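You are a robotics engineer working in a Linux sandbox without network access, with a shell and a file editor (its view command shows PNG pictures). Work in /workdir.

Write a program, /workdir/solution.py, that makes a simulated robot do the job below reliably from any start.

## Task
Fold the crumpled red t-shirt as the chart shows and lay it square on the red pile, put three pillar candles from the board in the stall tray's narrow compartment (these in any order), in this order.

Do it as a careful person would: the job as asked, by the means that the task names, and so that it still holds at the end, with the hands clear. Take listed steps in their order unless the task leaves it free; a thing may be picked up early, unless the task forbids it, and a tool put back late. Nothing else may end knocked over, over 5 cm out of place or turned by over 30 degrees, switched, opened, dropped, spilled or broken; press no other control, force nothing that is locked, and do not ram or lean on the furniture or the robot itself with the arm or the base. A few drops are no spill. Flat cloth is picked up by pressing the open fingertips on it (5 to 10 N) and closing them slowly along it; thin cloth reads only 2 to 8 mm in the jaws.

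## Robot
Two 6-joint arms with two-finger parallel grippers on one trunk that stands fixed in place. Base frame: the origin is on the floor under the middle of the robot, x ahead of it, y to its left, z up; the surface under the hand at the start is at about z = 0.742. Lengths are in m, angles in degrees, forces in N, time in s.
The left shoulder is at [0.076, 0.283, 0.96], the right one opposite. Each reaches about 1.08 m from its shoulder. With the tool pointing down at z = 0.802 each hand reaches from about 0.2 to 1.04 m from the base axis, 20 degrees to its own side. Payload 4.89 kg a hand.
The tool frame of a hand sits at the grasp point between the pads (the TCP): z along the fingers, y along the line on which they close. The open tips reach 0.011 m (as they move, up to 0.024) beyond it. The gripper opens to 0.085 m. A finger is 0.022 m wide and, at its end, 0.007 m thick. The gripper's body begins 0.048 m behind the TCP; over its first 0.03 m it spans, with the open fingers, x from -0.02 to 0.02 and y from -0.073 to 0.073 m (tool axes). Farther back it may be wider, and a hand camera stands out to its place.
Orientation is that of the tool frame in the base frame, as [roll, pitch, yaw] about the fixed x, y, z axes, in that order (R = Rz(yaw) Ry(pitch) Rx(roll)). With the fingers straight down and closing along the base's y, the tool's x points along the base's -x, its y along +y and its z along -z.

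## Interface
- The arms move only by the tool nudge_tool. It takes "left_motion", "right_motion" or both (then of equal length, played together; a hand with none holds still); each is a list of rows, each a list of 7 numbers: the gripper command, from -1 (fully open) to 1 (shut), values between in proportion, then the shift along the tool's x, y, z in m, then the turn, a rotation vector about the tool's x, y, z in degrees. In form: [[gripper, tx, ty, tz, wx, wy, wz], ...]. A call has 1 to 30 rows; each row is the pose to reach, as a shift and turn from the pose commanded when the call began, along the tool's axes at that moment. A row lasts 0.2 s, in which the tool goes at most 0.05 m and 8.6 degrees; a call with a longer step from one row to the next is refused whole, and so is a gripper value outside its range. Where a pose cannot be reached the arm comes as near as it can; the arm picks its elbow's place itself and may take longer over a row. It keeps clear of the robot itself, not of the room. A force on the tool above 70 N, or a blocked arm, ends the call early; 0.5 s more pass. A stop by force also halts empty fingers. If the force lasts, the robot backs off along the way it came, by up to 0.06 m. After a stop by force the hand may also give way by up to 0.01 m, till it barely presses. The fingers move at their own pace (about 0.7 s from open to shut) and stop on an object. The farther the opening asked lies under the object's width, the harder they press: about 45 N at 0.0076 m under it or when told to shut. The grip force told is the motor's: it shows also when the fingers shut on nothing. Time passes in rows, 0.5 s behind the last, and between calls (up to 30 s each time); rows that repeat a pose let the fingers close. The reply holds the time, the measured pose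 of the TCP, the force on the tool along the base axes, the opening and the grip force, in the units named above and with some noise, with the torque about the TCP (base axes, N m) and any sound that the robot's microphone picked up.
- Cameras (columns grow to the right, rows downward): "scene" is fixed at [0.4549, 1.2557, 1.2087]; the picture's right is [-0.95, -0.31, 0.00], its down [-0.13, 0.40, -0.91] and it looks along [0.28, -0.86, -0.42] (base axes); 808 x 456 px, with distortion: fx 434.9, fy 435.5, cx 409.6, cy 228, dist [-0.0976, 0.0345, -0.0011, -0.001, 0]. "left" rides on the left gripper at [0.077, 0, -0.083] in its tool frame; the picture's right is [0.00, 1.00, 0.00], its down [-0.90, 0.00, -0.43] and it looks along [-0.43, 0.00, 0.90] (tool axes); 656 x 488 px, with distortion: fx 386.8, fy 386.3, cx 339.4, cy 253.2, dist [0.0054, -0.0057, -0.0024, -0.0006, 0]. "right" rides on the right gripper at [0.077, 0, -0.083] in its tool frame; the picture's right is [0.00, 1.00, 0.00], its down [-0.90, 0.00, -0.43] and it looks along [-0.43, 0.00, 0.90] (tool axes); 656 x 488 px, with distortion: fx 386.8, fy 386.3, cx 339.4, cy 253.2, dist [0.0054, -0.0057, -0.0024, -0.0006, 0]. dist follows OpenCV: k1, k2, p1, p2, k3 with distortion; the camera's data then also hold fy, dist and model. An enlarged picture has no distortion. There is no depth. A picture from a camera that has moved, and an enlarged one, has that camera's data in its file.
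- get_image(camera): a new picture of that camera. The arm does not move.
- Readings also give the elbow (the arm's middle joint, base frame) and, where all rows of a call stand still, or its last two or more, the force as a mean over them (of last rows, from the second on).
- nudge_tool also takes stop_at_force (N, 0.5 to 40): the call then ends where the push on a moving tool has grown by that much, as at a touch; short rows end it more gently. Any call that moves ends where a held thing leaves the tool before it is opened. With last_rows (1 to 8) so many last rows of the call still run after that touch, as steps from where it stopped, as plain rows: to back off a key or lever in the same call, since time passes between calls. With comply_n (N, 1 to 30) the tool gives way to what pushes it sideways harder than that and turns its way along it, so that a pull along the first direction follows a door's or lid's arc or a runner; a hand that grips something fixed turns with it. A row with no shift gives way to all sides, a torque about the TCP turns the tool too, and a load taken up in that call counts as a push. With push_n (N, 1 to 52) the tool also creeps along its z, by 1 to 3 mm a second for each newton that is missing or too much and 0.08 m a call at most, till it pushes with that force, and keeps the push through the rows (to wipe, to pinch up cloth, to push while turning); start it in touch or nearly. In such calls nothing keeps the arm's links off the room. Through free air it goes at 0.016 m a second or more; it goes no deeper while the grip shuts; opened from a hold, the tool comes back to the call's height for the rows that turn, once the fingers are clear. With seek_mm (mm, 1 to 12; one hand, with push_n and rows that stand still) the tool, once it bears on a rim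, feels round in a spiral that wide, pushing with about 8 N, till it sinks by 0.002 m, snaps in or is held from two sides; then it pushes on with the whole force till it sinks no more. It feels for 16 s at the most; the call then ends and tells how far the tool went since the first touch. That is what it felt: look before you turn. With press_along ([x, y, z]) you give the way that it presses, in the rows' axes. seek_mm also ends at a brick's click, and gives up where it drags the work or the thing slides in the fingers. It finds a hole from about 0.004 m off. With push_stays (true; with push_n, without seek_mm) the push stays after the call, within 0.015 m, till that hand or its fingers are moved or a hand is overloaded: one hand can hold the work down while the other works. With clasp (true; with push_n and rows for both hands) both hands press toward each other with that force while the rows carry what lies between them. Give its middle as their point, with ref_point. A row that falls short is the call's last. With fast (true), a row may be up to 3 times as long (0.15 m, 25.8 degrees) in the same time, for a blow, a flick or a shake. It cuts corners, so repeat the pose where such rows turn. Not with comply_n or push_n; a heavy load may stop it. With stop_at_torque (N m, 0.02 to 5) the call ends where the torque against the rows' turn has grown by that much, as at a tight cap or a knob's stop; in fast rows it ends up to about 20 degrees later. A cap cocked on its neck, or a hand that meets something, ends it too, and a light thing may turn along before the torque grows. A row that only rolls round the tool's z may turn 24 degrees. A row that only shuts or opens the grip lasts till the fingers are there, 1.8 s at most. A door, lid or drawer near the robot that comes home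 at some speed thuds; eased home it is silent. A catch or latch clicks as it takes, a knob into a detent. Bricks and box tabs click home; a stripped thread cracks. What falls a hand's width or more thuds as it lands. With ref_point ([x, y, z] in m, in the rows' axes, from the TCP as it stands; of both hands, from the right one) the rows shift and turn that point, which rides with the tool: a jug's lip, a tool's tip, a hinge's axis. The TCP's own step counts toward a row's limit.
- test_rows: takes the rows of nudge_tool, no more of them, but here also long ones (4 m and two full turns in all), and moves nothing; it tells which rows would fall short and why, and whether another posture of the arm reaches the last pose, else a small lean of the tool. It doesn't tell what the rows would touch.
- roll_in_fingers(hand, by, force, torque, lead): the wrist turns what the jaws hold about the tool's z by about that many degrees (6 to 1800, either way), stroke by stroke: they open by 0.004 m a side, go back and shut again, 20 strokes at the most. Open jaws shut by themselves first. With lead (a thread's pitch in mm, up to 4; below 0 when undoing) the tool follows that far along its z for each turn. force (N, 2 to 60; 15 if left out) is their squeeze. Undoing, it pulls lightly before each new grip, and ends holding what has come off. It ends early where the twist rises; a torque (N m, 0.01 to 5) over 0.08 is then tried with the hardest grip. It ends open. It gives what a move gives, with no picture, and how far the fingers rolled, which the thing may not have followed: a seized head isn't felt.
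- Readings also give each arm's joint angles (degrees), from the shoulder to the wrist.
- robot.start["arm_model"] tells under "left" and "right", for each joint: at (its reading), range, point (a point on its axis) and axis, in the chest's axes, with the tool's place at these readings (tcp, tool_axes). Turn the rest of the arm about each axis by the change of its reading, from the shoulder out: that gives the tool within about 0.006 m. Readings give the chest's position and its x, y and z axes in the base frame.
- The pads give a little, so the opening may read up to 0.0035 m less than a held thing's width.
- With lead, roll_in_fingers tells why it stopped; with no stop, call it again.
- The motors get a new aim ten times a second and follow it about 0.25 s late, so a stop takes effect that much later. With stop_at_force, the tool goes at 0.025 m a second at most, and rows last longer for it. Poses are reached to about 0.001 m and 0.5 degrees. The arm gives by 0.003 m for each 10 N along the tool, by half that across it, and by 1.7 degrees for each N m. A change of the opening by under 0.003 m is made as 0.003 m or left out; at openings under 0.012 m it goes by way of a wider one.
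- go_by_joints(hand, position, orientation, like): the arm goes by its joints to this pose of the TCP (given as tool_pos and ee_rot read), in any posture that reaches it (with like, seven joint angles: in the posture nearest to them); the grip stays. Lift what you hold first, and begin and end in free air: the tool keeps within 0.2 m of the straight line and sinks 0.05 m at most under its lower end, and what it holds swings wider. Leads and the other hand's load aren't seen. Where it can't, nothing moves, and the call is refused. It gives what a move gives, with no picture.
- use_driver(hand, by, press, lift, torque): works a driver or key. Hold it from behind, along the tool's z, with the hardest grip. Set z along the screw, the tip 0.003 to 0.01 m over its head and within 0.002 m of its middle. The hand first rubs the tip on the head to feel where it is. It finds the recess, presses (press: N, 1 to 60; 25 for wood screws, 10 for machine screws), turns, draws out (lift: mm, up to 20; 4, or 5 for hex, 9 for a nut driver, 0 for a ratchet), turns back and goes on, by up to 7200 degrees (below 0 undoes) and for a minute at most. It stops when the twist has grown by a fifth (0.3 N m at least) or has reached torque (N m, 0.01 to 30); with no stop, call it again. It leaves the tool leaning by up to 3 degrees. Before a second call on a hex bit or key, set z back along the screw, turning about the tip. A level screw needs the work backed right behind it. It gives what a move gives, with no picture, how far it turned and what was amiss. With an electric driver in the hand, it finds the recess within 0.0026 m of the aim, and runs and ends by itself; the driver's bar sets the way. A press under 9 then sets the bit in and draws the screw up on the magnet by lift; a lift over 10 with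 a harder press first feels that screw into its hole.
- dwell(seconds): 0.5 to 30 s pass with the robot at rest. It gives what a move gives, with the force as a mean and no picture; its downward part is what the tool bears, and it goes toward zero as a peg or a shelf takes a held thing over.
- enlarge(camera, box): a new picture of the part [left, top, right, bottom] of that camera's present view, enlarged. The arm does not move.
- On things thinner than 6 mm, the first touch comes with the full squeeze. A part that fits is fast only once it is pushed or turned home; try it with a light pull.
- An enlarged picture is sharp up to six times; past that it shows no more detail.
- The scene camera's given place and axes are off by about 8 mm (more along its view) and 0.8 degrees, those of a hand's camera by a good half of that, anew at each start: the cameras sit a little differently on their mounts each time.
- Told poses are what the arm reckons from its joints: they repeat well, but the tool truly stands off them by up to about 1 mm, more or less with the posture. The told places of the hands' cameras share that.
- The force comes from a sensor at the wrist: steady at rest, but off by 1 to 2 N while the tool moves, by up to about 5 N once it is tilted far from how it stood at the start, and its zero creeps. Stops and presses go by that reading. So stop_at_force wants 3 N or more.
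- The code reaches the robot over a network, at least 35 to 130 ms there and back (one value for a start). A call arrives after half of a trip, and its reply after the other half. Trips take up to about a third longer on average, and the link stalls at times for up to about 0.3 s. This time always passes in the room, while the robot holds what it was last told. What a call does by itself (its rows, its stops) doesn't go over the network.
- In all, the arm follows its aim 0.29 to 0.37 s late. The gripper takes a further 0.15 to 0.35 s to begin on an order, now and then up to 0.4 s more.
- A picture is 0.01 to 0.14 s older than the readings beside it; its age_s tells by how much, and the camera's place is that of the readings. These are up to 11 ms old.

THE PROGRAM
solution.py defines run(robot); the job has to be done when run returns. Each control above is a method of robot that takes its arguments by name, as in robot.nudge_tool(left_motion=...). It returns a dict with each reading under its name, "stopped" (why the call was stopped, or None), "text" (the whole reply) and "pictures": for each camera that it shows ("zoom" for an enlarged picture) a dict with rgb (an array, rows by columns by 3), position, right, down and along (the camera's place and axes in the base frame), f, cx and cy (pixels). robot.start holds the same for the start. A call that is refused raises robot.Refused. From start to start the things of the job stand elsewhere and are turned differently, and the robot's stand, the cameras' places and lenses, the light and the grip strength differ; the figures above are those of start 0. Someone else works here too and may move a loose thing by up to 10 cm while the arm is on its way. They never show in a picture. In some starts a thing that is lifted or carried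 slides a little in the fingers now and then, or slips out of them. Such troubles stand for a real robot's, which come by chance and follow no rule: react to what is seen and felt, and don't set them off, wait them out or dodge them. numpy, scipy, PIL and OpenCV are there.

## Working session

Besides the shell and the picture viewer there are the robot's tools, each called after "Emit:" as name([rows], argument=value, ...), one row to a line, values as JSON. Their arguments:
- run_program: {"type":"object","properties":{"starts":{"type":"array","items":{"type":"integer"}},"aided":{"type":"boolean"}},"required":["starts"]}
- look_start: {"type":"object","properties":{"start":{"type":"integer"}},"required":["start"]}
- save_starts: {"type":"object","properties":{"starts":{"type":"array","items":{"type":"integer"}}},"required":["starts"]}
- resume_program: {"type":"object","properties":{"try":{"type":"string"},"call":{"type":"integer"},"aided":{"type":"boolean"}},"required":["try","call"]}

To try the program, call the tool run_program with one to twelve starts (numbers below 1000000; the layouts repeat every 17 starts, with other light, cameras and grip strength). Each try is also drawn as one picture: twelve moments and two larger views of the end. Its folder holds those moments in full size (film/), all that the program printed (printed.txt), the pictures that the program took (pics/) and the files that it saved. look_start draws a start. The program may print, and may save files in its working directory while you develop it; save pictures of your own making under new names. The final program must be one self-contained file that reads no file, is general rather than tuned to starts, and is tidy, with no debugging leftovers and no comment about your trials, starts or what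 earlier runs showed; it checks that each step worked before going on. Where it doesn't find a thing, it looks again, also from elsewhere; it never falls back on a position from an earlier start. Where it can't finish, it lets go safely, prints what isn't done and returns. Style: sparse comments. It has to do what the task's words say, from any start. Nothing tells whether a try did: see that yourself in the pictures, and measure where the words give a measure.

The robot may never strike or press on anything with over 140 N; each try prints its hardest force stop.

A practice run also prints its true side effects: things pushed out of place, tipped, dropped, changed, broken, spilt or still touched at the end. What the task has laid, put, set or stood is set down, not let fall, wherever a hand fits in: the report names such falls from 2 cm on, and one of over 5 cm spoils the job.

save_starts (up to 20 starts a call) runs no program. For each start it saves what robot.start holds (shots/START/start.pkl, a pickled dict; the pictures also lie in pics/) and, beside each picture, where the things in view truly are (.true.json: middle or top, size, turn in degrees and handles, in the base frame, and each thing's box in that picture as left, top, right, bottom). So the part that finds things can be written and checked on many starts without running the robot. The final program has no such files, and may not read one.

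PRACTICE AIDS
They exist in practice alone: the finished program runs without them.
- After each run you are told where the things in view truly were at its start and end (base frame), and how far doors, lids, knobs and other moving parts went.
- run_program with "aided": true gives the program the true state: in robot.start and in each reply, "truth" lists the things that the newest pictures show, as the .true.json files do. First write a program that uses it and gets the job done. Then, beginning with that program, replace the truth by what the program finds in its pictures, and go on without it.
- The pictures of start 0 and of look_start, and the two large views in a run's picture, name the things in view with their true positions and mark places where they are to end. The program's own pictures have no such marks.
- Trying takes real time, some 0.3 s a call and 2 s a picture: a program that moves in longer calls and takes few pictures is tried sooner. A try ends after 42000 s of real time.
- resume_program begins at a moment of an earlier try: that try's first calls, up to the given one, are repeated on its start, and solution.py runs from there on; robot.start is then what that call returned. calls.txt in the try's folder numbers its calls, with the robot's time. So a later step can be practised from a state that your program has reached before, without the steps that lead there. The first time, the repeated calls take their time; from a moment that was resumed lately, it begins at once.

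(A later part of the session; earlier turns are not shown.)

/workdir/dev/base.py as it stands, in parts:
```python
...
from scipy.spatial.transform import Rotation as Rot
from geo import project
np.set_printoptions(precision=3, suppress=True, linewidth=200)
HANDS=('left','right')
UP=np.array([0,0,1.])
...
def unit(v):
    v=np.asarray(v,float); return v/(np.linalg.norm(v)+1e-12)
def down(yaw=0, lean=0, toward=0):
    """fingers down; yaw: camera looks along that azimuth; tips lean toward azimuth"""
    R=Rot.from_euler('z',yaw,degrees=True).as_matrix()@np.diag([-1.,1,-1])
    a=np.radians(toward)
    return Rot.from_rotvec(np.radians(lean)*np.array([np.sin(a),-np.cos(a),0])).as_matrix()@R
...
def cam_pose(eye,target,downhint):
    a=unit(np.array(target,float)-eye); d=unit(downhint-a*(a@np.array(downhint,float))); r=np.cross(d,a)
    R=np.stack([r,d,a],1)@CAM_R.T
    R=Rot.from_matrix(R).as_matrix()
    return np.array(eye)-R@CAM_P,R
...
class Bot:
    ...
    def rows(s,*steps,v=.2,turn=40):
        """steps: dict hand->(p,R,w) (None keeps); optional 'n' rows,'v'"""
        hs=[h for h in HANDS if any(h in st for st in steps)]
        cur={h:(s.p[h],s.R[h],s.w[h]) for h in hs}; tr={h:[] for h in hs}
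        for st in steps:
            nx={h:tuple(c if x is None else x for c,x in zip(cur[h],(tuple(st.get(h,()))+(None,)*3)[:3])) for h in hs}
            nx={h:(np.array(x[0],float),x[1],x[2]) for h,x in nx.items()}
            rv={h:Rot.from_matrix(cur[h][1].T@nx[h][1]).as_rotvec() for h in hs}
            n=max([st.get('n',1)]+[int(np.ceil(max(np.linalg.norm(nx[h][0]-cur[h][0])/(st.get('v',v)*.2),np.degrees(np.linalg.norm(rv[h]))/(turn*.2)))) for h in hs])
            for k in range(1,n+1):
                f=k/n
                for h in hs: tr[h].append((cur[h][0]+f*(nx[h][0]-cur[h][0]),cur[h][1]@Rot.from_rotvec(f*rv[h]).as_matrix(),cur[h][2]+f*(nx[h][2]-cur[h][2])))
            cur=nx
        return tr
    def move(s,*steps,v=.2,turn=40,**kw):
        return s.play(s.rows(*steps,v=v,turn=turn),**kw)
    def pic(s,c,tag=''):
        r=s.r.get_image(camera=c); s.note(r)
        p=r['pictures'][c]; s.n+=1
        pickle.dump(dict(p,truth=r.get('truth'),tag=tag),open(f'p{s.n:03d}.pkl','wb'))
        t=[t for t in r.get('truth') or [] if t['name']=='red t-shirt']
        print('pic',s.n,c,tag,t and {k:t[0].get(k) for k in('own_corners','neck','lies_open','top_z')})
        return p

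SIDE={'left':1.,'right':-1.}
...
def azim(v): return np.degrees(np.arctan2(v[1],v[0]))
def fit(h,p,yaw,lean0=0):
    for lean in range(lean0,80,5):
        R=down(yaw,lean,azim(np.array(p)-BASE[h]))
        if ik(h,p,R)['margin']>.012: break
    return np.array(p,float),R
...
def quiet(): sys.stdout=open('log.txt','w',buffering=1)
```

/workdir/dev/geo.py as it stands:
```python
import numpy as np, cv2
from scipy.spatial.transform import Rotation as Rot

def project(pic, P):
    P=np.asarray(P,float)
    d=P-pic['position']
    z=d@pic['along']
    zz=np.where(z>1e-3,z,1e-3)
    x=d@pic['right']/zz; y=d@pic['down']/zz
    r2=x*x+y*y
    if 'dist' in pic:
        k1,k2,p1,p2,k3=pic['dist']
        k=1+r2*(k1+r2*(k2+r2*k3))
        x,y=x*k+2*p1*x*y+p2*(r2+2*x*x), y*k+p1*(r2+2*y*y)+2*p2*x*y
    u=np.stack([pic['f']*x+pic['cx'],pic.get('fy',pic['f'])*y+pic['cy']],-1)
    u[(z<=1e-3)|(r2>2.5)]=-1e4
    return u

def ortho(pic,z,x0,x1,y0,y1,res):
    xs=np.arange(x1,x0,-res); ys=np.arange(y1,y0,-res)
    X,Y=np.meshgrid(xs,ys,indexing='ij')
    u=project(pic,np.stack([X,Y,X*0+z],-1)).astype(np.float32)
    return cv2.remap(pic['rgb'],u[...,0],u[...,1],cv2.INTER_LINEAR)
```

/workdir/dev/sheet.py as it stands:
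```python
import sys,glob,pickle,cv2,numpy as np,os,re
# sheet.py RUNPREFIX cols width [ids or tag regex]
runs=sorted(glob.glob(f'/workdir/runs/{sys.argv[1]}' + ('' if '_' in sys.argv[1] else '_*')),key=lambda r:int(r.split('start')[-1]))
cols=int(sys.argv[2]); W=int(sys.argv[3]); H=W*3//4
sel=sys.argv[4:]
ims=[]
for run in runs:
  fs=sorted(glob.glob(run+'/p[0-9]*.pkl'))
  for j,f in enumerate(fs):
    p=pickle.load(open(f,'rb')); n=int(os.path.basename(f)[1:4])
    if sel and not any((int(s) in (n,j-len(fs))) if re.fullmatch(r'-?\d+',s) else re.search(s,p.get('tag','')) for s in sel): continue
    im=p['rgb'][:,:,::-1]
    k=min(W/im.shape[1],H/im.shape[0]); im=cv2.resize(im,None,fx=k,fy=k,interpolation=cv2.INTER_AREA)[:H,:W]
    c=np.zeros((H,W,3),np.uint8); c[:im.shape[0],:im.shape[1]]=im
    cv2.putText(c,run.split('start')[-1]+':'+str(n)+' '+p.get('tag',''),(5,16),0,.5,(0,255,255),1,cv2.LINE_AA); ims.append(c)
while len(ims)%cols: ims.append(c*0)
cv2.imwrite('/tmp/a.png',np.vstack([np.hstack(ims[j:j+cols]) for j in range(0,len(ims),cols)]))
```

View /tmp/a.png

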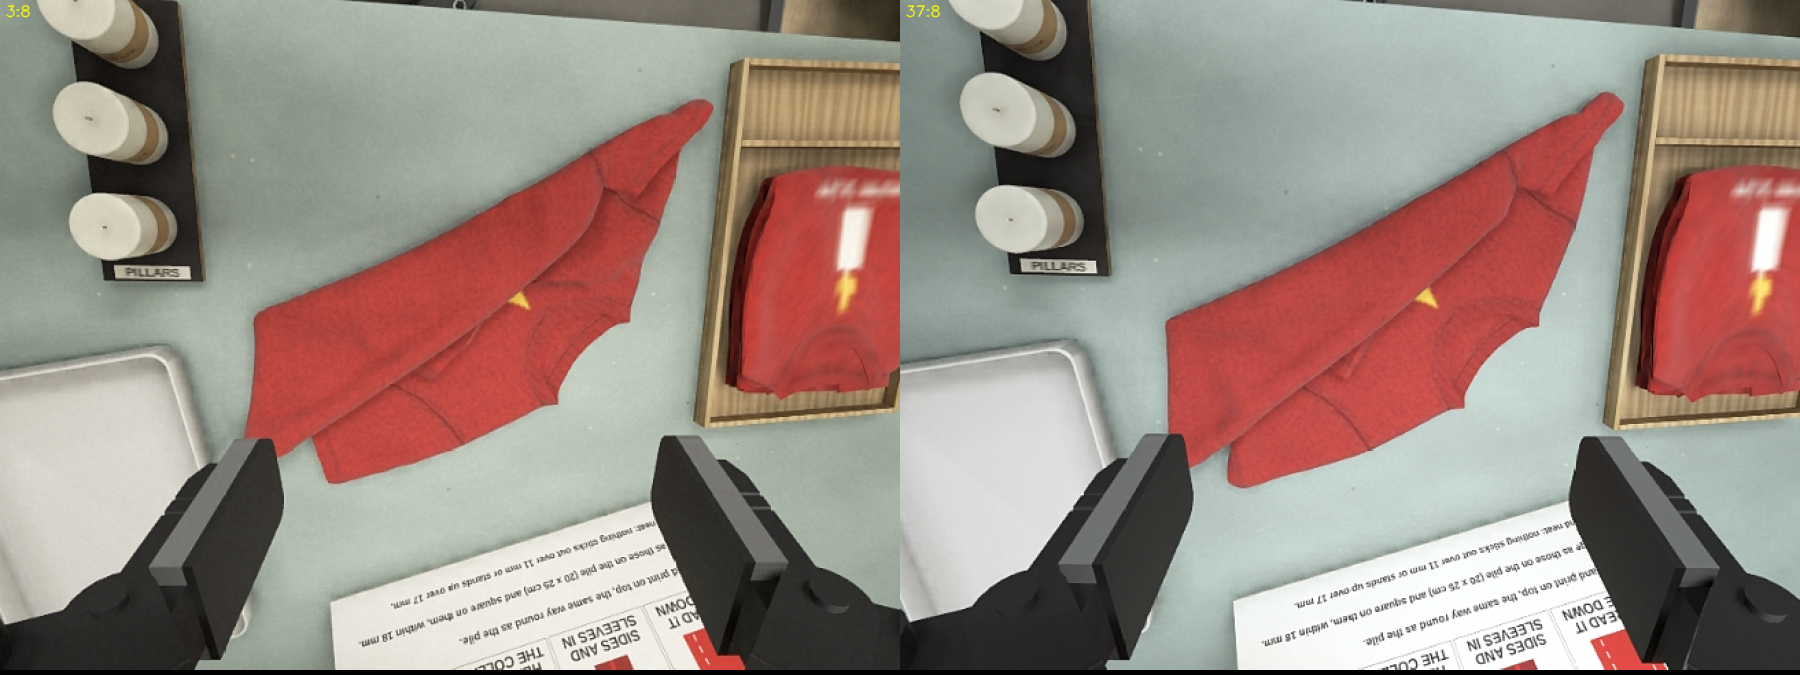

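```bash
cd /workdir/dev && cat >> geo.py <<'EOF'

def rays(pic,uv):
    uv=np.asarray(uv,float)
    K=np.array([[pic['f'],0,pic['cx']],[0,pic.get('fy',pic['f']),pic['cy']],[0,0,1]])
    xy=cv2.undistortPoints(uv.reshape(-1,1,2),K,np.asarray(pic.get('dist',np.zeros(5)),float)).reshape(uv.shape)
    return xy[...,:1]*pic['right']+xy[...,1:]*pic['down']+pic['along']
def onplane(pic,uv,z):
    d=rays(pic,uv)
    return pic['position']+d*((z-pic['position'][2])/d[...,2:])
EOF
python3 - <<'EOF'
import re
s=open('base.py').read()
s=s.replace("cur[h][2]+f*(nx[h][2]-cur[h][2])))","nx[h][2]))").replace("from geo import project","from geo import *")
s+='''
def pinch(b,zt,G,w=.035,F=6):
    """G: hand -> (xy,yaw) or (xy,R)"""
    P={h:(fit(h,[g[0],g[1],zt+.08],y) if np.ndim(y)==0 else (np.array([g[0],g[1],zt+.08]),y)) for h,(g,y) in G.items()}
    b.move({h:(p,R,w) for h,(p,R) in P.items()},{h:([p[0],p[1],zt+.029],) for h,(p,R) in P.items()})
    b.move(dict({h:() for h in P},n=3),push_n=F)
    b.move(dict({h:(None,None,0) for h in P},n=2),push_n=F)
def own(b): return np.array(b.truth['red t-shirt']['own_corners'])
def release(b,hs,w=.03):
    b.move({h:(None,None,w) for h in hs},dict({h:(b.p[h]+[0,0,.03],) for h in hs},v=.08),{h:(b.p[h]+[0,0,.12],None,.085) for h in hs})
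def top(b,c,zt,tag='top',h='right'):
    o='left' if h=='right' else 'right'
    b.move({o:([.5,.5*SIDE[o],1.0],down(0),.085),h:cam_pose(np.array([c[0]-.1,c[1]+.05*SIDE[h],1.24]),[c[0]+.02,c[1],zt],[1,0,0])+(.085,)},v=.24)
    return b.pic(h,tag)
'''
open('base.py','w').write(s)
from base import *
p=pickle.load(open('../runs/006_start37/p008.pkl','rb'))
print(onplane(p,np.array([(564,407),(639,325),(470,450),(677,231),(335,487),(715,95)])*656/900,.747))
EOF
cd /workdir; cat > solution.py <<'EOF'
import sys,os; sys.path.insert(0,'/workdir/dev')
from base import *
def run(robot):
    quiet()
    b=Bot(robot); zt=.7445
    p=pickle.load(open('/workdir/runs/006_start37/p008.pkl','rb'))
    n1,n2,s1,s2=onplane(p,np.array([(564,407),(639,325),(470,450),(677,231)])*656/900,.747)
    ax=unit(n2-n1); out=np.cross(ax,UP)
    gr=n1+.75*(s1-n1)-.012*out; gl=n2+.75*(s2-n2)-.012*out
    a=azim(ax)
    pinch(b,zt,{'right':(gr,a),'left':(gl,a-180)})
    b.pic('left','pinch');b.pic('right','pinch')
    L=np.linalg.norm(gr-gl)
    def both(x,z,lean=0,yc=.10,**kw):
        d=np.array([0,L/2,0]); c=np.array([x,yc,z])
        return dict({'left':(c+d,down(-90,lean,0)),'right':(c-d,down(90,lean,0))},**kw)
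    b.move({h:(b.p[h]+[-.05,-.05,.2],) for h in HANDS},both(.58,1.27,35))
    b.pic('scene','hang');b.pic('left');b.pic('right')
    b.move(both(.76,1.24,50,v=.6),both(.78,1.16,45,v=.6),both(.66,1.02,25,v=.6),fast=True,turn=120)
    b.pic('scene','laid')
    b.move(both(.5,.86,0),both(.385,zt+.04,0))
    b.pic('scene','laid')
    release(b,HANDS)
    top(b,[.62,.1],zt)
    b.pic('scene')
EOF
```

```text
[[ 0.719  0.182  0.747]
 [ 0.633  0.259  0.747]
 [ 0.762  0.082  0.747]
 [ 0.538  0.29   0.747]
 [ 0.793 -0.058  0.747]
 [ 0.413  0.315  0.747]]
```

Emit:
resume_program(try="006_start37", call=20, aided=true)

```text
start 37: the program ran to its end; ended at 65 s after 17 calls; force stops 0; side effects: none; picture: runs/007_start37/film.png
truly, at the start (base frame, m): red t-shirt middle [0.814, -0.25, 0.771], its own corners (two of the hem, then the upper outer ends) [[0.799, -0.33, 0.75], [0.701, -0.188, 0.75], [0.83, -0.183, 0.749], [0.83, -0.269, 0.749]], the middle of its top edge [0.832, -0.18, 0.75], 19% lying open; pillar candle middle [0.458, -0.192, 0.791], turned 88.0 degrees; stall tray's narrow compartment top [0.419, 0.458, 0.75], turned -89.0 degrees; pillar candle middle [0.53, -0.194, 0.791], turned 88.0 degrees; pillar candle middle [0.386, -0.19, 0.791], turned 88.0 degrees; folding chart middle [0.972, 0.158, 0.877], turned -77.0 degrees; plastic tray middle [0.796, -0.266, 0.762], turned -82.0 degrees; folded red t-shirt middle [0.594, 0.46, 0.781], turned -89.0 degrees; board middle [0.468, -0.192, 0.749], turned 88.0 degrees
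truly, at the end (base frame, m): red t-shirt middle [0.592, -0.024, 0.762], its own corners (two of the hem, then the upper outer ends) [[0.527, 0.002, 0.746], [0.674, -0.024, 0.747], [0.476, -0.081, 0.751], [0.748, 0.031, 0.767]], the middle of its top edge [0.473, -0.008, 0.768], 29% lying open; pillar candle middle [0.458, -0.192, 0.791], turned 88.0 degrees; stall tray's narrow compartment top [0.419, 0.458, 0.75], turned -89.0 degrees; pillar candle middle [0.53, -0.194, 0.791], turned 88.0 degrees; pillar candle middle [0.386, -0.19, 0.791], turned 88.0 degrees; folded red t-shirt middle [0.594, 0.46, 0.781], turned -89.0 degrees; stall tray middle [0.563, 0.46, 0.755], turned -89.0 degrees; folded red t-shirt middle [0.602, 0.463, 0.761], turned -90.0 degrees
```

```bash
cd /workdir; python3 dev/sheet.py 007 3 520; cut -c1-290 runs/007_*/log.txt
```

```text
[move] t=47.9 real=5 stop=None l: p=[0.5542, 0.2732, 0.7733] F=[-0.3, -0.2, 0.3] w=0.0353 g=0.0 r: p=[0.7411, 0.0995, 0.7727] F=[0.1, -0.4, -0.3] w=0.0356 g=0.0 []
[move] t=49.2 real=14 stop=None l: p=[0.5545, 0.2733, 0.7693] F=[-0.14, -0.08, 1.99] w=0.0353 g=0.0 r: p=[0.7415, 0.0997, 0.7698] F=[-0.68, -0.51, 4.31] w=0.0364 g=1.5 []
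[move] t=50.9 real=31 stop=None l: p=[0.5544, 0.2732, 0.7703] F=[1.03, -1.11, 5.85] w=0.0004 g=24.4 r: p=[0.7417, 0.0992, 0.771] F=[0.01, -1.55, 5.98] w=0.0029 g=24.8 []
pic 1 left pinch {'own_corners': [[0.691, 0.066, 0.753], [0.788, -0.124, 0.749], [0.803, -0.039, 0.747], [0.424, 0.313, 0.752]], 'neck': [0.671, 0.203, 0.749], 'lies_open': 0.45, 'top_z': 0.776}
pic 2 right pinch {'own_corners': [[0.691, 0.066, 0.753], [0.788, -0.124, 0.749], [0.803, -0.039, 0.747], [0.424, 0.313, 0.752]], 'neck': [0.671, 0.203, 0.749], 'lies_open': 0.45, 'top_z': 0.776}
[move] t=53.8 real=58 stop=stopped in row 10 (left hand): the held thing left the tool; the commanded pose is now the measured one l: p=[0.5365, 0.2247, 1.0941] F=[-0.4, -0.6, 0.5] w=0.0 g=18.9 r: p=[0.6445, 0.0155, 1.0937] F=[-0.6, -0.4, -0.2] w=0.0025 g=25.4 ['stopped in row 10 (left han
pic 3 scene hang {'own_corners': [[0.609, 0.007, 0.746], [0.718, -0.152, 0.754], [0.691, -0.058, 0.954], [0.677, 0.14, 0.749]], 'neck': [0.665, 0.032, 0.98], 'lies_open': 0.2, 'top_z': 1.082}
pic 4 left  {'own_corners': [[0.609, 0.007, 0.746], [0.718, -0.152, 0.754], [0.688, -0.055, 0.951], [0.677, 0.14, 0.749]], 'neck': [0.665, 0.031, 0.98], 'lies_open': 0.2, 'top_z': 1.082}
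pic 5 right  {'own_corners': [[0.609, 0.007, 0.746], [0.718, -0.152, 0.754], [0.686, -0.049, 0.949], [0.677, 0.14, 0.749]], 'neck': [0.665, 0.032, 0.98], 'lies_open': 0.2, 'top_z': 1.082}
[move] t=56.1 real=79 stop=None l: p=[0.6603, 0.229, 1.0196] F=[0.3, -1.5, 0.3] w=0.0 g=18.6 r: p=[0.6604, -0.0286, 1.0196] F=[-0.5, -0.3, -0.9] w=0.0025 g=25.3 []
pic 6 scene laid {'own_corners': [[0.648, -0.006, 0.746], [0.782, -0.029, 0.746], [0.66, -0.112, 0.878], [0.894, 0.017, 0.759]], 'neck': [0.715, -0.015, 0.915], 'lies_open': 0.19, 'top_z': 1.01}
[move] t=58.9 real=102 stop=None l: p=[0.3845, 0.2283, 0.7851] F=[0.2, -0.3, 0.5] w=0.0 g=19.1 r: p=[0.3849, -0.0291, 0.7852] F=[0.3, -0.7, -0.1] w=0.0025 g=24.8 []
pic 7 scene laid {'own_corners': [[0.527, 0.002, 0.746], [0.673, -0.024, 0.748], [0.475, -0.081, 0.752], [0.747, 0.031, 0.77]], 'neck': [0.472, -0.011, 0.773], 'lies_open': 0.28, 'top_z': 0.813}
[move] t=61.9 real=119 stop=None l: p=[0.3849, 0.2283, 0.9048] F=[0.2, -0.4, -0.4] w=0.0853 g=0.0 r: p=[0.3849, -0.0286, 0.9051] F=[-0.2, -0.9, -0.2] w=0.0853 g=0.0 []
[move] t=65.0 real=121 stop=None l: p=[0.4992, 0.5007, 0.9993] F=[0.1, -0.2, -0.2] w=0.0853 g=0.1 r: p=[0.5782, 0.0597, 1.1441] F=[0.0, -0.9, 0.0] w=0.0853 g=0.2 []
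pic 8 right top {'own_corners': [[0.527, 0.002, 0.746], [0.674, -0.024, 0.747], [0.476, -0.081, 0.751], [0.748, 0.031, 0.767]], 'neck': [0.473, -0.008, 0.768], 'lies_open': 0.29, 'top_z': 0.812}
pic 9 scene  {'own_corners': [[0.527, 0.002, 0.746], [0.674, -0.024, 0.747], [0.476, -0.081, 0.751], [0.748, 0.031, 0.767]], 'neck': [0.473, -0.008, 0.768], 'lies_open': 0.29, 'top_z': 0.812}
```

View /tmp/a.png

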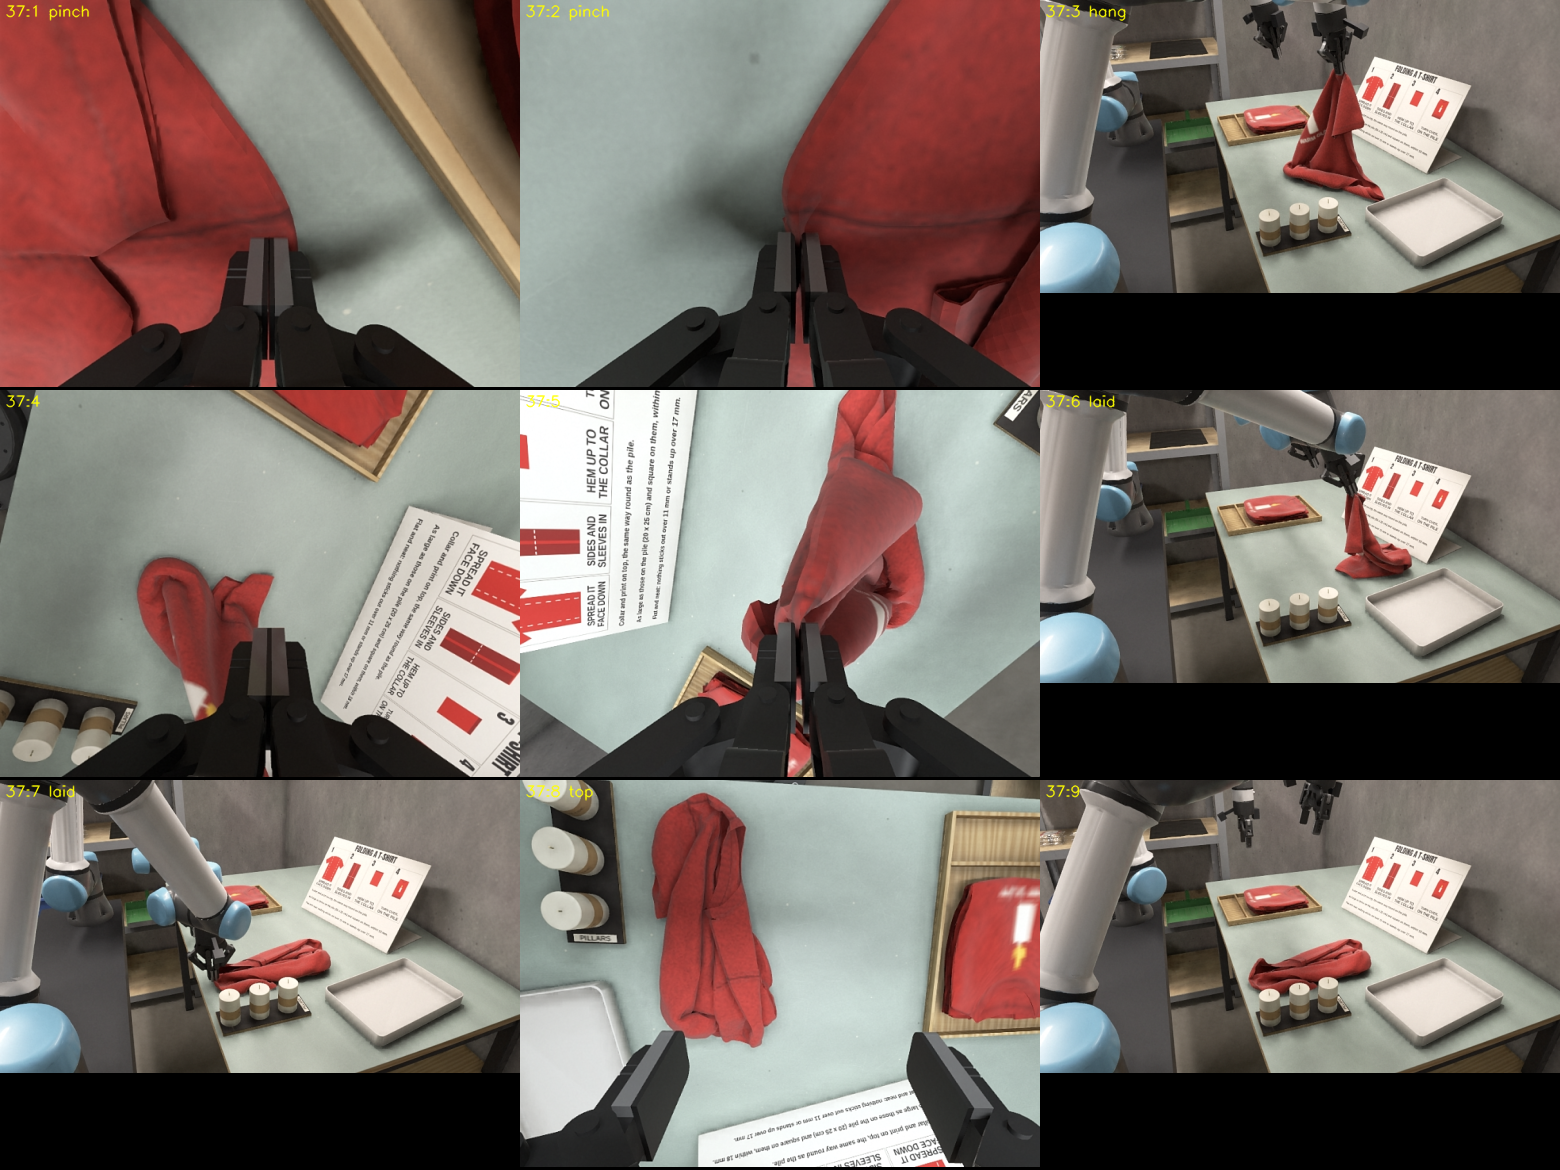

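```bash
cd /workdir; python3 - <<'EOF'
s=open('solution.py').read()
s=s.replace("-.012*out","-.024*out").replace("'left':(gl,a-180)})","'left':(gl,a-180)},w=.03)\n    if min(b.last[h+'_gripper_width'] for h in HANDS)<.0015: return")
open('solution.py','w').write(s)
s=open('dev/base.py').read()
s=s.replace("zt+.029","zt+.026")
open('dev/base.py','w').write(s)
EOF
```

```text
(no output)
```

Emit:
resume_program(try="006_start37", call=20, aided=true)

```text
start 37: the program ran to its end; ended at 70 s after 17 calls; force stops 0; side effects: none; picture: runs/008_start37/film.png
truly, at the start (base frame, m): red t-shirt middle [0.814, -0.25, 0.771], its own corners (two of the hem, then the upper outer ends) [[0.799, -0.33, 0.75], [0.701, -0.188, 0.75], [0.83, -0.183, 0.749], [0.83, -0.269, 0.749]], the middle of its top edge [0.832, -0.18, 0.75], 19% lying open; pillar candle middle [0.458, -0.192, 0.791], turned 88.0 degrees; stall tray's narrow compartment top [0.419, 0.458, 0.75], turned -89.0 degrees; pillar candle middle [0.53, -0.194, 0.791], turned 88.0 degrees; pillar candle middle [0.386, -0.19, 0.791], turned 88.0 degrees; folding chart middle [0.972, 0.158, 0.877], turned -77.0 degrees; plastic tray middle [0.796, -0.266, 0.762], turned -82.0 degrees; folded red t-shirt middle [0.594, 0.46, 0.781], turned -89.0 degrees; board middle [0.468, -0.192, 0.749], turned 88.0 degrees
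truly, at the end (base frame, m): red t-shirt middle [0.552, 0.092, 0.751], its own corners (two of the hem, then the upper outer ends) [[0.636, 0.231, 0.75], [0.648, -0.085, 0.754], [0.485, -0.046, 0.745], [0.473, 0.252, 0.748]], the middle of its top edge [0.365, 0.101, 0.746], 69% lying open; pillar candle middle [0.458, -0.192, 0.791], turned 88.0 degrees; stall tray's narrow compartment top [0.419, 0.458, 0.75], turned -89.0 degrees; pillar candle middle [0.53, -0.194, 0.791], turned 88.0 degrees; pillar candle middle [0.386, -0.19, 0.791], turned 88.0 degrees; folded red t-shirt middle [0.594, 0.46, 0.781], turned -89.0 degrees; stall tray middle [0.563, 0.46, 0.755], turned -89.0 degrees; folded red t-shirt middle [0.602, 0.463, 0.761], turned -90.0 degrees
```

```bash
cd /workdir; python3 dev/sheet.py 008 3 520; cut -c1-230 runs/008_*/log.txt | grep -v "^pic [2459]"
```

```text
[move] t=47.9 real=6 stop=None l: p=[0.5459, 0.2645, 0.7706] F=[-0.2, -0.2, 0.7] w=0.0299 g=0.0 r: p=[0.7333, 0.0902, 0.7706] F=[0.0, -0.4, 4.1] w=0.0299 g=0.0 []
[move] t=49.2 real=19 stop=None l: p=[0.5461, 0.2645, 0.7698] F=[-0.15, 0.24, 3.78] w=0.0299 g=0.2 r: p=[0.7333, 0.0903, 0.7705] F=[-0.31, -0.53, 4.62] w=0.0299 g=0.8 []
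[move] t=55.1 real=77 stop=None l: p=[0.5464, 0.2641, 0.7707] F=[0.33, -0.18, 5.97] w=0.0032 g=3.8 r: p=[0.7336, 0.0903, 0.7714] F=[-1.18, -0.73, 6.13] w=0.0032 g=5.0 []
pic 1 left pinch {'own_corners': [[0.685, 0.061, 0.752], [0.778, -0.127, 0.749], [0.796, -0.045, 0.751], [0.426, 0.314, 0.752]], 'neck': [0.658, 0.199, 0.748], 'lies_open': 0.44, 'top_z': 0.778}
[move] t=59.1 real=107 stop=None l: p=[0.582, 0.2271, 1.268] F=[0.3, -1.9, -0.2] w=0.0029 g=3.3 r: p=[0.5804, -0.031, 1.2676] F=[-0.5, 0.8, -1.2] w=0.0029 g=4.8 []
pic 3 scene hang {'own_corners': [[0.562, 0.198, 0.814], [0.54, 0.006, 0.82], [0.564, -0.058, 1.111], [0.568, 0.317, 1.143]], 'neck': [0.621, 0.097, 1.246], 'lies_open': 0.12, 'top_z': 1.272}
[move] t=61.0 real=121 stop=None l: p=[0.6595, 0.2294, 1.0195] F=[0.6, -1.5, -0.3] w=0.0029 g=2.3 r: p=[0.6602, -0.0293, 1.0206] F=[0.1, 0.0, -0.7] w=0.0029 g=4.4 []
pic 6 scene laid {'own_corners': [[0.708, 0.232, 0.754], [0.712, -0.079, 0.753], [0.641, -0.056, 0.861], [0.624, 0.241, 0.879]], 'neck': [0.696, 0.099, 0.995], 'lies_open': 0.3, 'top_z': 1.022}
[move] t=63.8 real=139 stop=None l: p=[0.3838, 0.2295, 0.7871] F=[0.1, -0.6, 0.4] w=0.0029 g=2.7 r: p=[0.3829, -0.0299, 0.7858] F=[0.2, 0.0, 0.0] w=0.0029 g=4.0 []
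pic 7 scene laid {'own_corners': [[0.636, 0.231, 0.749], [0.648, -0.086, 0.754], [0.485, -0.046, 0.745], [0.472, 0.252, 0.748]], 'neck': [0.386, 0.099, 0.777], 'lies_open': 0.66, 'top_z': 0.795}
[move] t=67.2 real=149 stop=None l: p=[0.384, 0.2296, 0.9064] F=[-0.2, 0.0, -0.1] w=0.0853 g=0.2 r: p=[0.3828, -0.0297, 0.9061] F=[-0.5, -0.6, -0.4] w=0.0853 g=0.0 []
[move] t=70.3 real=150 stop=None l: p=[0.4992, 0.5008, 0.9993] F=[-0.1, -0.6, -0.2] w=0.0853 g=0.0 r: p=[0.5783, 0.0605, 1.1431] F=[0.1, -1.1, -1.0] w=0.0853 g=0.1 []
pic 8 right top {'own_corners': [[0.636, 0.231, 0.75], [0.648, -0.085, 0.754], [0.485, -0.046, 0.745], [0.473, 0.252, 0.748]], 'neck': [0.365, 0.101, 0.746], 'lies_open': 0.69, 'top_z': 0.784}
```

View /tmp/a.png

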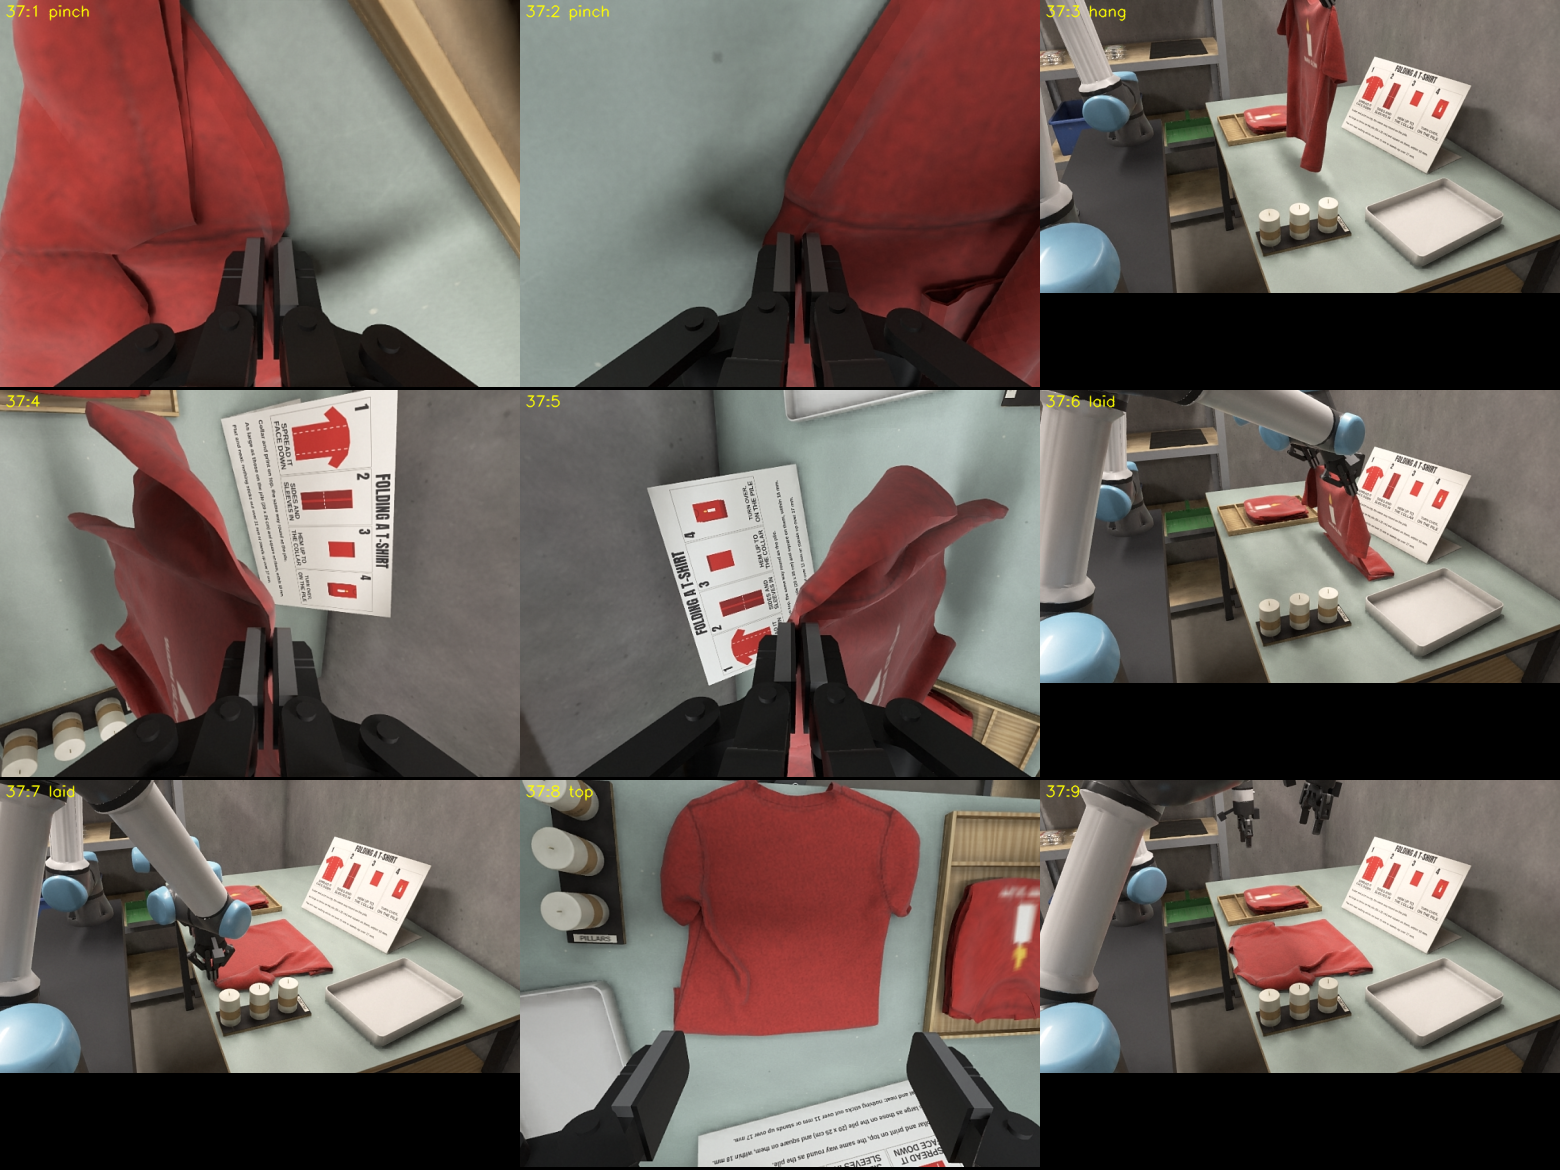

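```bash
cd /workdir; cat > solution.py <<'EOF'
import sys,os; sys.path.insert(0,'/workdir/dev')
from base import *
def run(robot):
    quiet()
    b=Bot(robot); zt=.7445
    p=pickle.load(open('/workdir/runs/006_start37/p008.pkl','rb'))
    n1,n2,s1,s2=onplane(p,np.array([(564,407),(639,325),(470,450),(677,231)])*656/900,.747)
    ax=unit(n2-n1); out=np.cross(ax,UP)
    gr=n1+1.1*(s1-n1)-.024*out; gl=n2+1.1*(s2-n2)-.024*out
    a=azim(ax)
    pinch(b,zt,{'right':(gr,a),'left':(gl,a-180)},w=.03)
    if min(b.last[h+'_gripper_width'] for h in HANDS)<.0015: return
    L=np.linalg.norm(gr-gl); print('L',L)
    def both(x,z,lean=0,yc=.10,tw=0,**kw):
        d=np.array([0,L/2,0]); c=np.array([x,yc,z+zt+.024])
        return dict({'left':(c+d,down(-90+tw,lean,0)),'right':(c-d,down(90-tw,lean,0))},**kw)
    b.move({h:(b.p[h]+[-.05,-.05,.2],) for h in HANDS},both(.5,.48,10),{'n':4})
    b.pic('scene','hang')
    def finish(tag):
        b.pic('scene',tag+' landed')
        b.move(both(.40,.02,0))
        b.pic('scene',tag+' laid')
    V=dict(v=.749)
    b.move(both(.74,.48,40,**V),both(.47,.13,0,**V),fast=True,turn=120); finish('A')
    b.move(both(.5,.48,10),{'n':5})
    b.move(both(.74,.48,40,n=3,**V),both(.54,.18,0,n=3,**V),fast=True,turn=120); finish('B')
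    b.move(both(.6,.3,20),both(.82,.47,55),{'n':5})
    b.pic('scene','hang')
    b.move(both(.55,.18,0,v=.24)); finish('C')
    b.move(both(.5,.48,10,tw=-35),{'n':5})
    b.pic('scene','hang tw')
    b.move(both(.74,.48,40,n=3,tw=-35,**V),both(.54,.18,0,n=3,tw=-35,**V),fast=True,turn=120); finish('D')
    release(b,HANDS)
    top(b,[.62,.1],zt)
EOF
```

```text
(no output)
```

Emit:
resume_program(try="006_start37", call=20, aided=true)

```text
start 37: the program ran to its end; ended at 96 s after 29 calls; force stops 0; side effects: none; picture: runs/009_start37/film.png
truly, at the start (base frame, m): red t-shirt middle [0.814, -0.25, 0.771], its own corners (two of the hem, then the upper outer ends) [[0.799, -0.33, 0.75], [0.701, -0.188, 0.75], [0.83, -0.183, 0.749], [0.83, -0.269, 0.749]], the middle of its top edge [0.832, -0.18, 0.75], 19% lying open; pillar candle middle [0.458, -0.192, 0.791], turned 88.0 degrees; stall tray's narrow compartment top [0.419, 0.458, 0.75], turned -89.0 degrees; pillar candle middle [0.53, -0.194, 0.791], turned 88.0 degrees; pillar candle middle [0.386, -0.19, 0.791], turned 88.0 degrees; folding chart middle [0.972, 0.158, 0.877], turned -77.0 degrees; plastic tray middle [0.796, -0.266, 0.762], turned -82.0 degrees; folded red t-shirt middle [0.594, 0.46, 0.781], turned -89.0 degrees; board middle [0.468, -0.192, 0.749], turned 88.0 degrees
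truly, at the end (base frame, m): red t-shirt middle [0.551, 0.088, 0.749], its own corners (two of the hem, then the upper outer ends) [[0.708, 0.244, 0.746], [0.735, -0.109, 0.746], [0.432, -0.114, 0.745], [0.465, 0.302, 0.745]], the middle of its top edge [0.35, 0.101, 0.746], 84% lying open; pillar candle middle [0.458, -0.192, 0.791], turned 88.0 degrees; stall tray's narrow compartment top [0.419, 0.458, 0.75], turned -89.0 degrees; pillar candle middle [0.53, -0.194, 0.791], turned 88.0 degrees; pillar candle middle [0.386, -0.19, 0.791], turned 88.0 degrees; folded red t-shirt middle [0.594, 0.46, 0.781], turned -89.0 degrees; stall tray middle [0.563, 0.46, 0.755], turned -89.0 degrees; folded red t-shirt middle [0.602, 0.463, 0.761], turned -90.0 degrees
```

```bash
cd /workdir; python3 - <<'EOF'
s=open('dev/sheet.py').read()
s=s.replace("    k=min(","    if im.shape[1]==808 and 'CROP' in os.environ:\n        x0,y0,x1,y1=map(int,os.environ['CROP'].split(',')); im=im[y0:y1,x0:x1]\n    k=min(")
open('dev/sheet.py','w').write(s)
EOF
CROP=260,80,660,380 python3 dev/sheet.py 009 4 400; cut -c1-230 runs/009_*/log.txt | grep -E "^pic|^L|stopped|reach"
```

```text
L 0.32428982748458973
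pic 1 scene hang {'own_corners': [[0.498, 0.216, 0.803], [0.485, -0.096, 0.809], [0.52, -0.133, 1.154], [0.474, 0.336, 1.151]], 'neck': [0.545, 0.098, 1.197], 'lies_open': 0.15, 'top_z': 1.232}
pic 2 scene A landed {'own_corners': [[0.61, 0.207, 0.746], [0.64, -0.114, 0.747], [0.414, -0.118, 0.81], [0.419, 0.302, 0.798]], 'neck': [0.51, 0.098, 0.851], 'lies_open': 0.5, 'top_z': 0.885}
pic 3 scene A laid {'own_corners': [[0.61, 0.207, 0.746], [0.639, -0.115, 0.747], [0.414, -0.115, 0.745], [0.421, 0.297, 0.745]], 'neck': [0.444, 0.098, 0.763], 'lies_open': 0.64, 'top_z': 0.793}
pic 4 scene B landed {'own_corners': [[0.71, 0.216, 0.746], [0.738, -0.11, 0.746], [0.496, -0.094, 0.85], [0.505, 0.327, 0.852]], 'neck': [0.58, 0.099, 0.9], 'lies_open': 0.5, 'top_z': 0.935}
pic 5 scene B laid {'own_corners': [[0.708, 0.214, 0.746], [0.729, -0.11, 0.746], [0.426, -0.1, 0.745], [0.444, 0.293, 0.745]], 'neck': [0.44, 0.098, 0.772], 'lies_open': 0.75, 'top_z': 0.802}
pic 6 scene hang {'own_corners': [[0.83, 0.229, 0.801], [0.819, -0.102, 0.812], [0.798, -0.097, 1.144], [0.802, 0.319, 1.146]], 'neck': [0.884, 0.099, 1.215], 'lies_open': 0.16, 'top_z': 1.236}
pic 7 scene C landed {'own_corners': [[0.83, 0.229, 0.753], [0.813, -0.108, 0.746], [0.51, -0.097, 0.848], [0.507, 0.283, 0.844]], 'neck': [0.591, 0.099, 0.898], 'lies_open': 0.59, 'top_z': 0.934}
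pic 8 scene C laid {'own_corners': [[0.811, 0.236, 0.751], [0.796, -0.109, 0.746], [0.43, -0.105, 0.745], [0.45, 0.304, 0.745]], 'neck': [0.442, 0.097, 0.771], 'lies_open': 0.83, 'top_z': 0.8}
pic 9 scene hang tw {'own_corners': [[0.514, 0.238, 0.8], [0.501, -0.1, 0.811], [0.488, -0.128, 1.158], [0.478, 0.322, 1.151]], 'neck': [0.539, 0.102, 1.196], 'lies_open': 0.15, 'top_z': 1.235}
pic 10 scene D landed {'own_corners': [[0.708, 0.244, 0.746], [0.746, -0.105, 0.746], [0.541, -0.126, 0.85], [0.537, 0.318, 0.842]], 'neck': [0.573, 0.1, 0.898], 'lies_open': 0.5, 'top_z': 0.934}
pic 11 scene D laid {'own_corners': [[0.708, 0.244, 0.746], [0.735, -0.109, 0.746], [0.432, -0.114, 0.745], [0.465, 0.302, 0.745]], 'neck': [0.439, 0.097, 0.772], 'lies_open': 0.76, 'top_z': 0.802}
pic 12 right top {'own_corners': [[0.708, 0.244, 0.746], [0.735, -0.109, 0.746], [0.432, -0.114, 0.745], [0.465, 0.302, 0.745]], 'neck': [0.35, 0.101, 0.746], 'lies_open': 0.84, 'top_z': 0.775}
```

View /tmp/a.png

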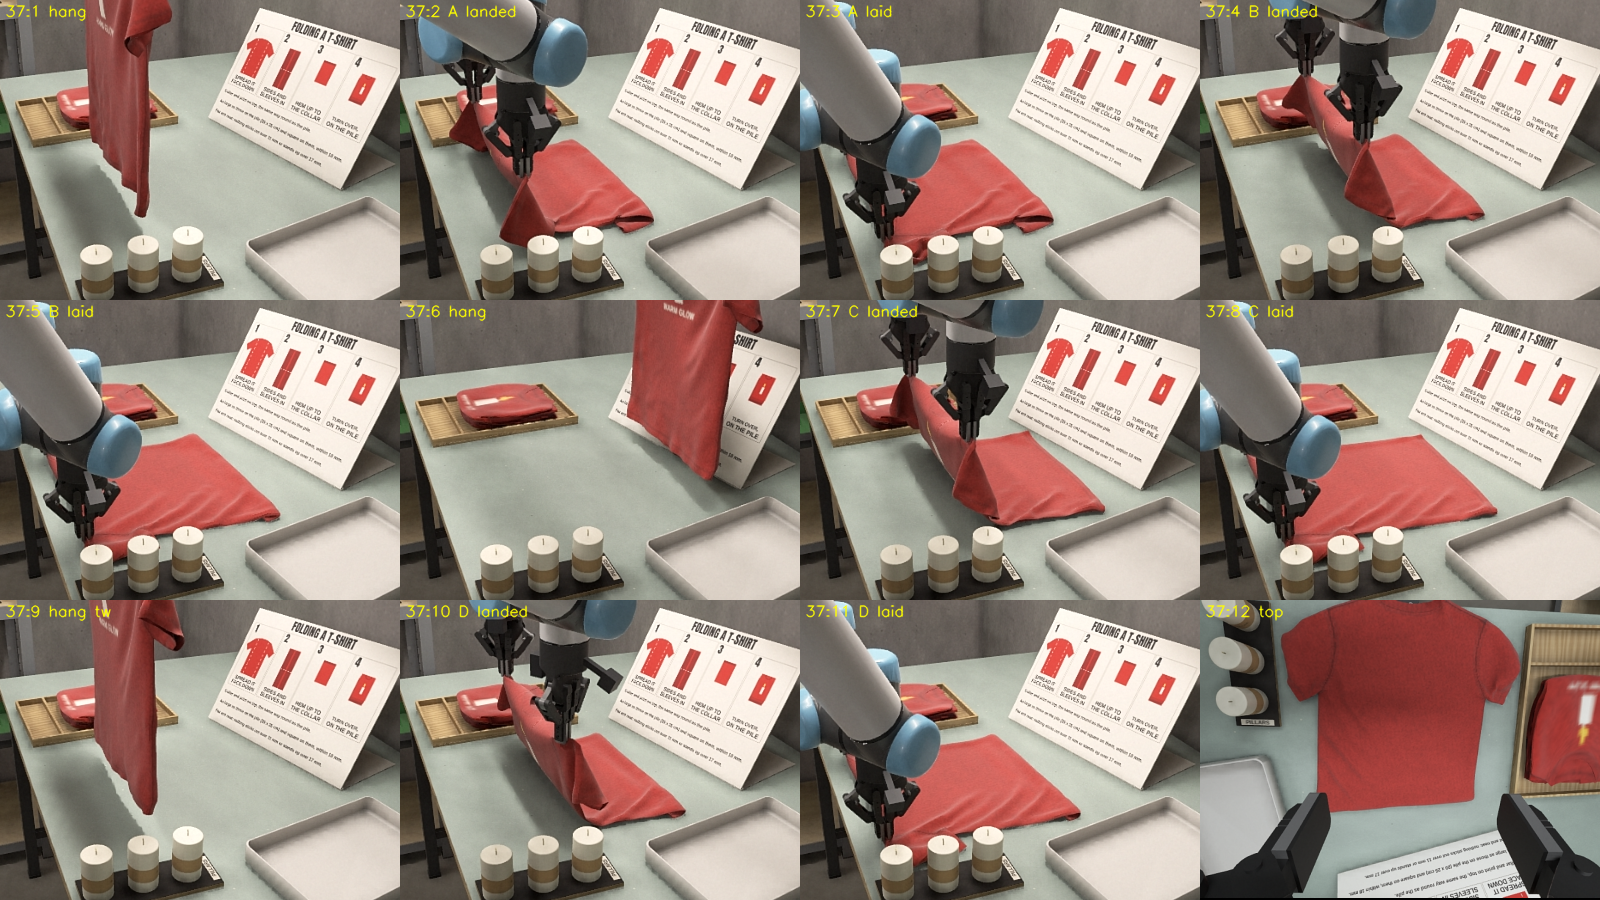

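```bash
cd /workdir; sed -n 19,50p runs/009_start37/calls.txt | tr '\n' ';'; cat >> dev/base.py <<'EOF'
def save_ortho(b,pic,z,box,tag,res=.001):
    b.n+=1
    pickle.dump(dict(rgb=ortho(pic,z,*box,res),tag='ortho '+tag,box=box),open(f'p{b.n:03d}.pkl','wb'))
EOF
cat > solution.py <<'EOF'
import sys,os; sys.path.insert(0,'/workdir/dev')
from base import *
def run(robot):
    quiet()
    b=Bot(robot); zt=.7445
    b.move({h:(b.p[h]+[.015,0,-.012],) for h in HANDS})
    release(b,HANDS)
    p=top(b,[.55,.1],zt)
    save_ortho(b,p,zt+.002,(.3,.9,-.25,.45),'flat')
EOF
```

```text
19 43.1 s get_image;20 43.1 s get_image;21 47.9 s nudge_tool;22 49.2 s nudge_tool;23 55.1 s nudge_tool;24 59.6 s nudge_tool;25 59.6 s get_image;26 61.5 s nudge_tool;27 61.6 s get_image;28 63.1 s nudge_tool;29 63.1 s get_image;30 67.2 s nudge_tool;31 69.3 s nudge_tool;32 69.3 s get_image;33 71.2 s nudge_tool;34 71.3 s get_image;35 76.2 s nudge_tool;36 76.3 s get_image;37 79.0 s nudge_tool;38 79.0 s get_image;39 80.9 s nudge_tool;40 81.0 s get_image;41 85.1 s nudge_tool;42 85.1 s get_image;43 87.2 s nudge_tool;44 87.3 s get_image;45 89.2 s nudge_tool;46 89.2 s get_image;47 92.4 s nudge_tool;48 95.5 s nudge_tool;49 95.5 s get_image;
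```

Emit:
resume_program(try="009_start37", call=39, aided=true)

```text
start 37: the program ran to its end; ended at 89 s after 4 calls; force stops 0; side effects: none; picture: runs/010_start37/film.png
truly, at the start (base frame, m): red t-shirt middle [0.814, -0.25, 0.771], its own corners (two of the hem, then the upper outer ends) [[0.799, -0.33, 0.75], [0.701, -0.188, 0.75], [0.83, -0.183, 0.749], [0.83, -0.269, 0.749]], the middle of its top edge [0.832, -0.18, 0.75], 19% lying open; pillar candle middle [0.458, -0.192, 0.791], turned 88.0 degrees; stall tray's narrow compartment top [0.419, 0.458, 0.75], turned -89.0 degrees; pillar candle middle [0.53, -0.194, 0.791], turned 88.0 degrees; pillar candle middle [0.386, -0.19, 0.791], turned 88.0 degrees; folding chart middle [0.972, 0.158, 0.877], turned -77.0 degrees; plastic tray middle [0.796, -0.266, 0.762], turned -82.0 degrees; folded red t-shirt middle [0.594, 0.46, 0.781], turned -89.0 degrees; board middle [0.468, -0.192, 0.749], turned 88.0 degrees
truly, at the end (base frame, m): red t-shirt middle [0.561, 0.085, 0.75], its own corners (two of the hem, then the upper outer ends) [[0.811, 0.236, 0.751], [0.796, -0.109, 0.746], [0.43, -0.105, 0.745], [0.45, 0.305, 0.745]], the middle of its top edge [0.457, 0.097, 0.75], 82% lying open; pillar candle middle [0.458, -0.192, 0.791], turned 88.0 degrees; stall tray's narrow compartment top [0.419, 0.458, 0.75], turned -89.0 degrees; pillar candle middle [0.53, -0.194, 0.791], turned 88.0 degrees; pillar candle middle [0.386, -0.19, 0.791], turned 88.0 degrees; folded red t-shirt middle [0.594, 0.46, 0.781], turned -89.0 degrees; stall tray middle [0.563, 0.46, 0.755], turned -89.0 degrees; folded red t-shirt middle [0.602, 0.463, 0.761], turned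 -90.0 degrees
```

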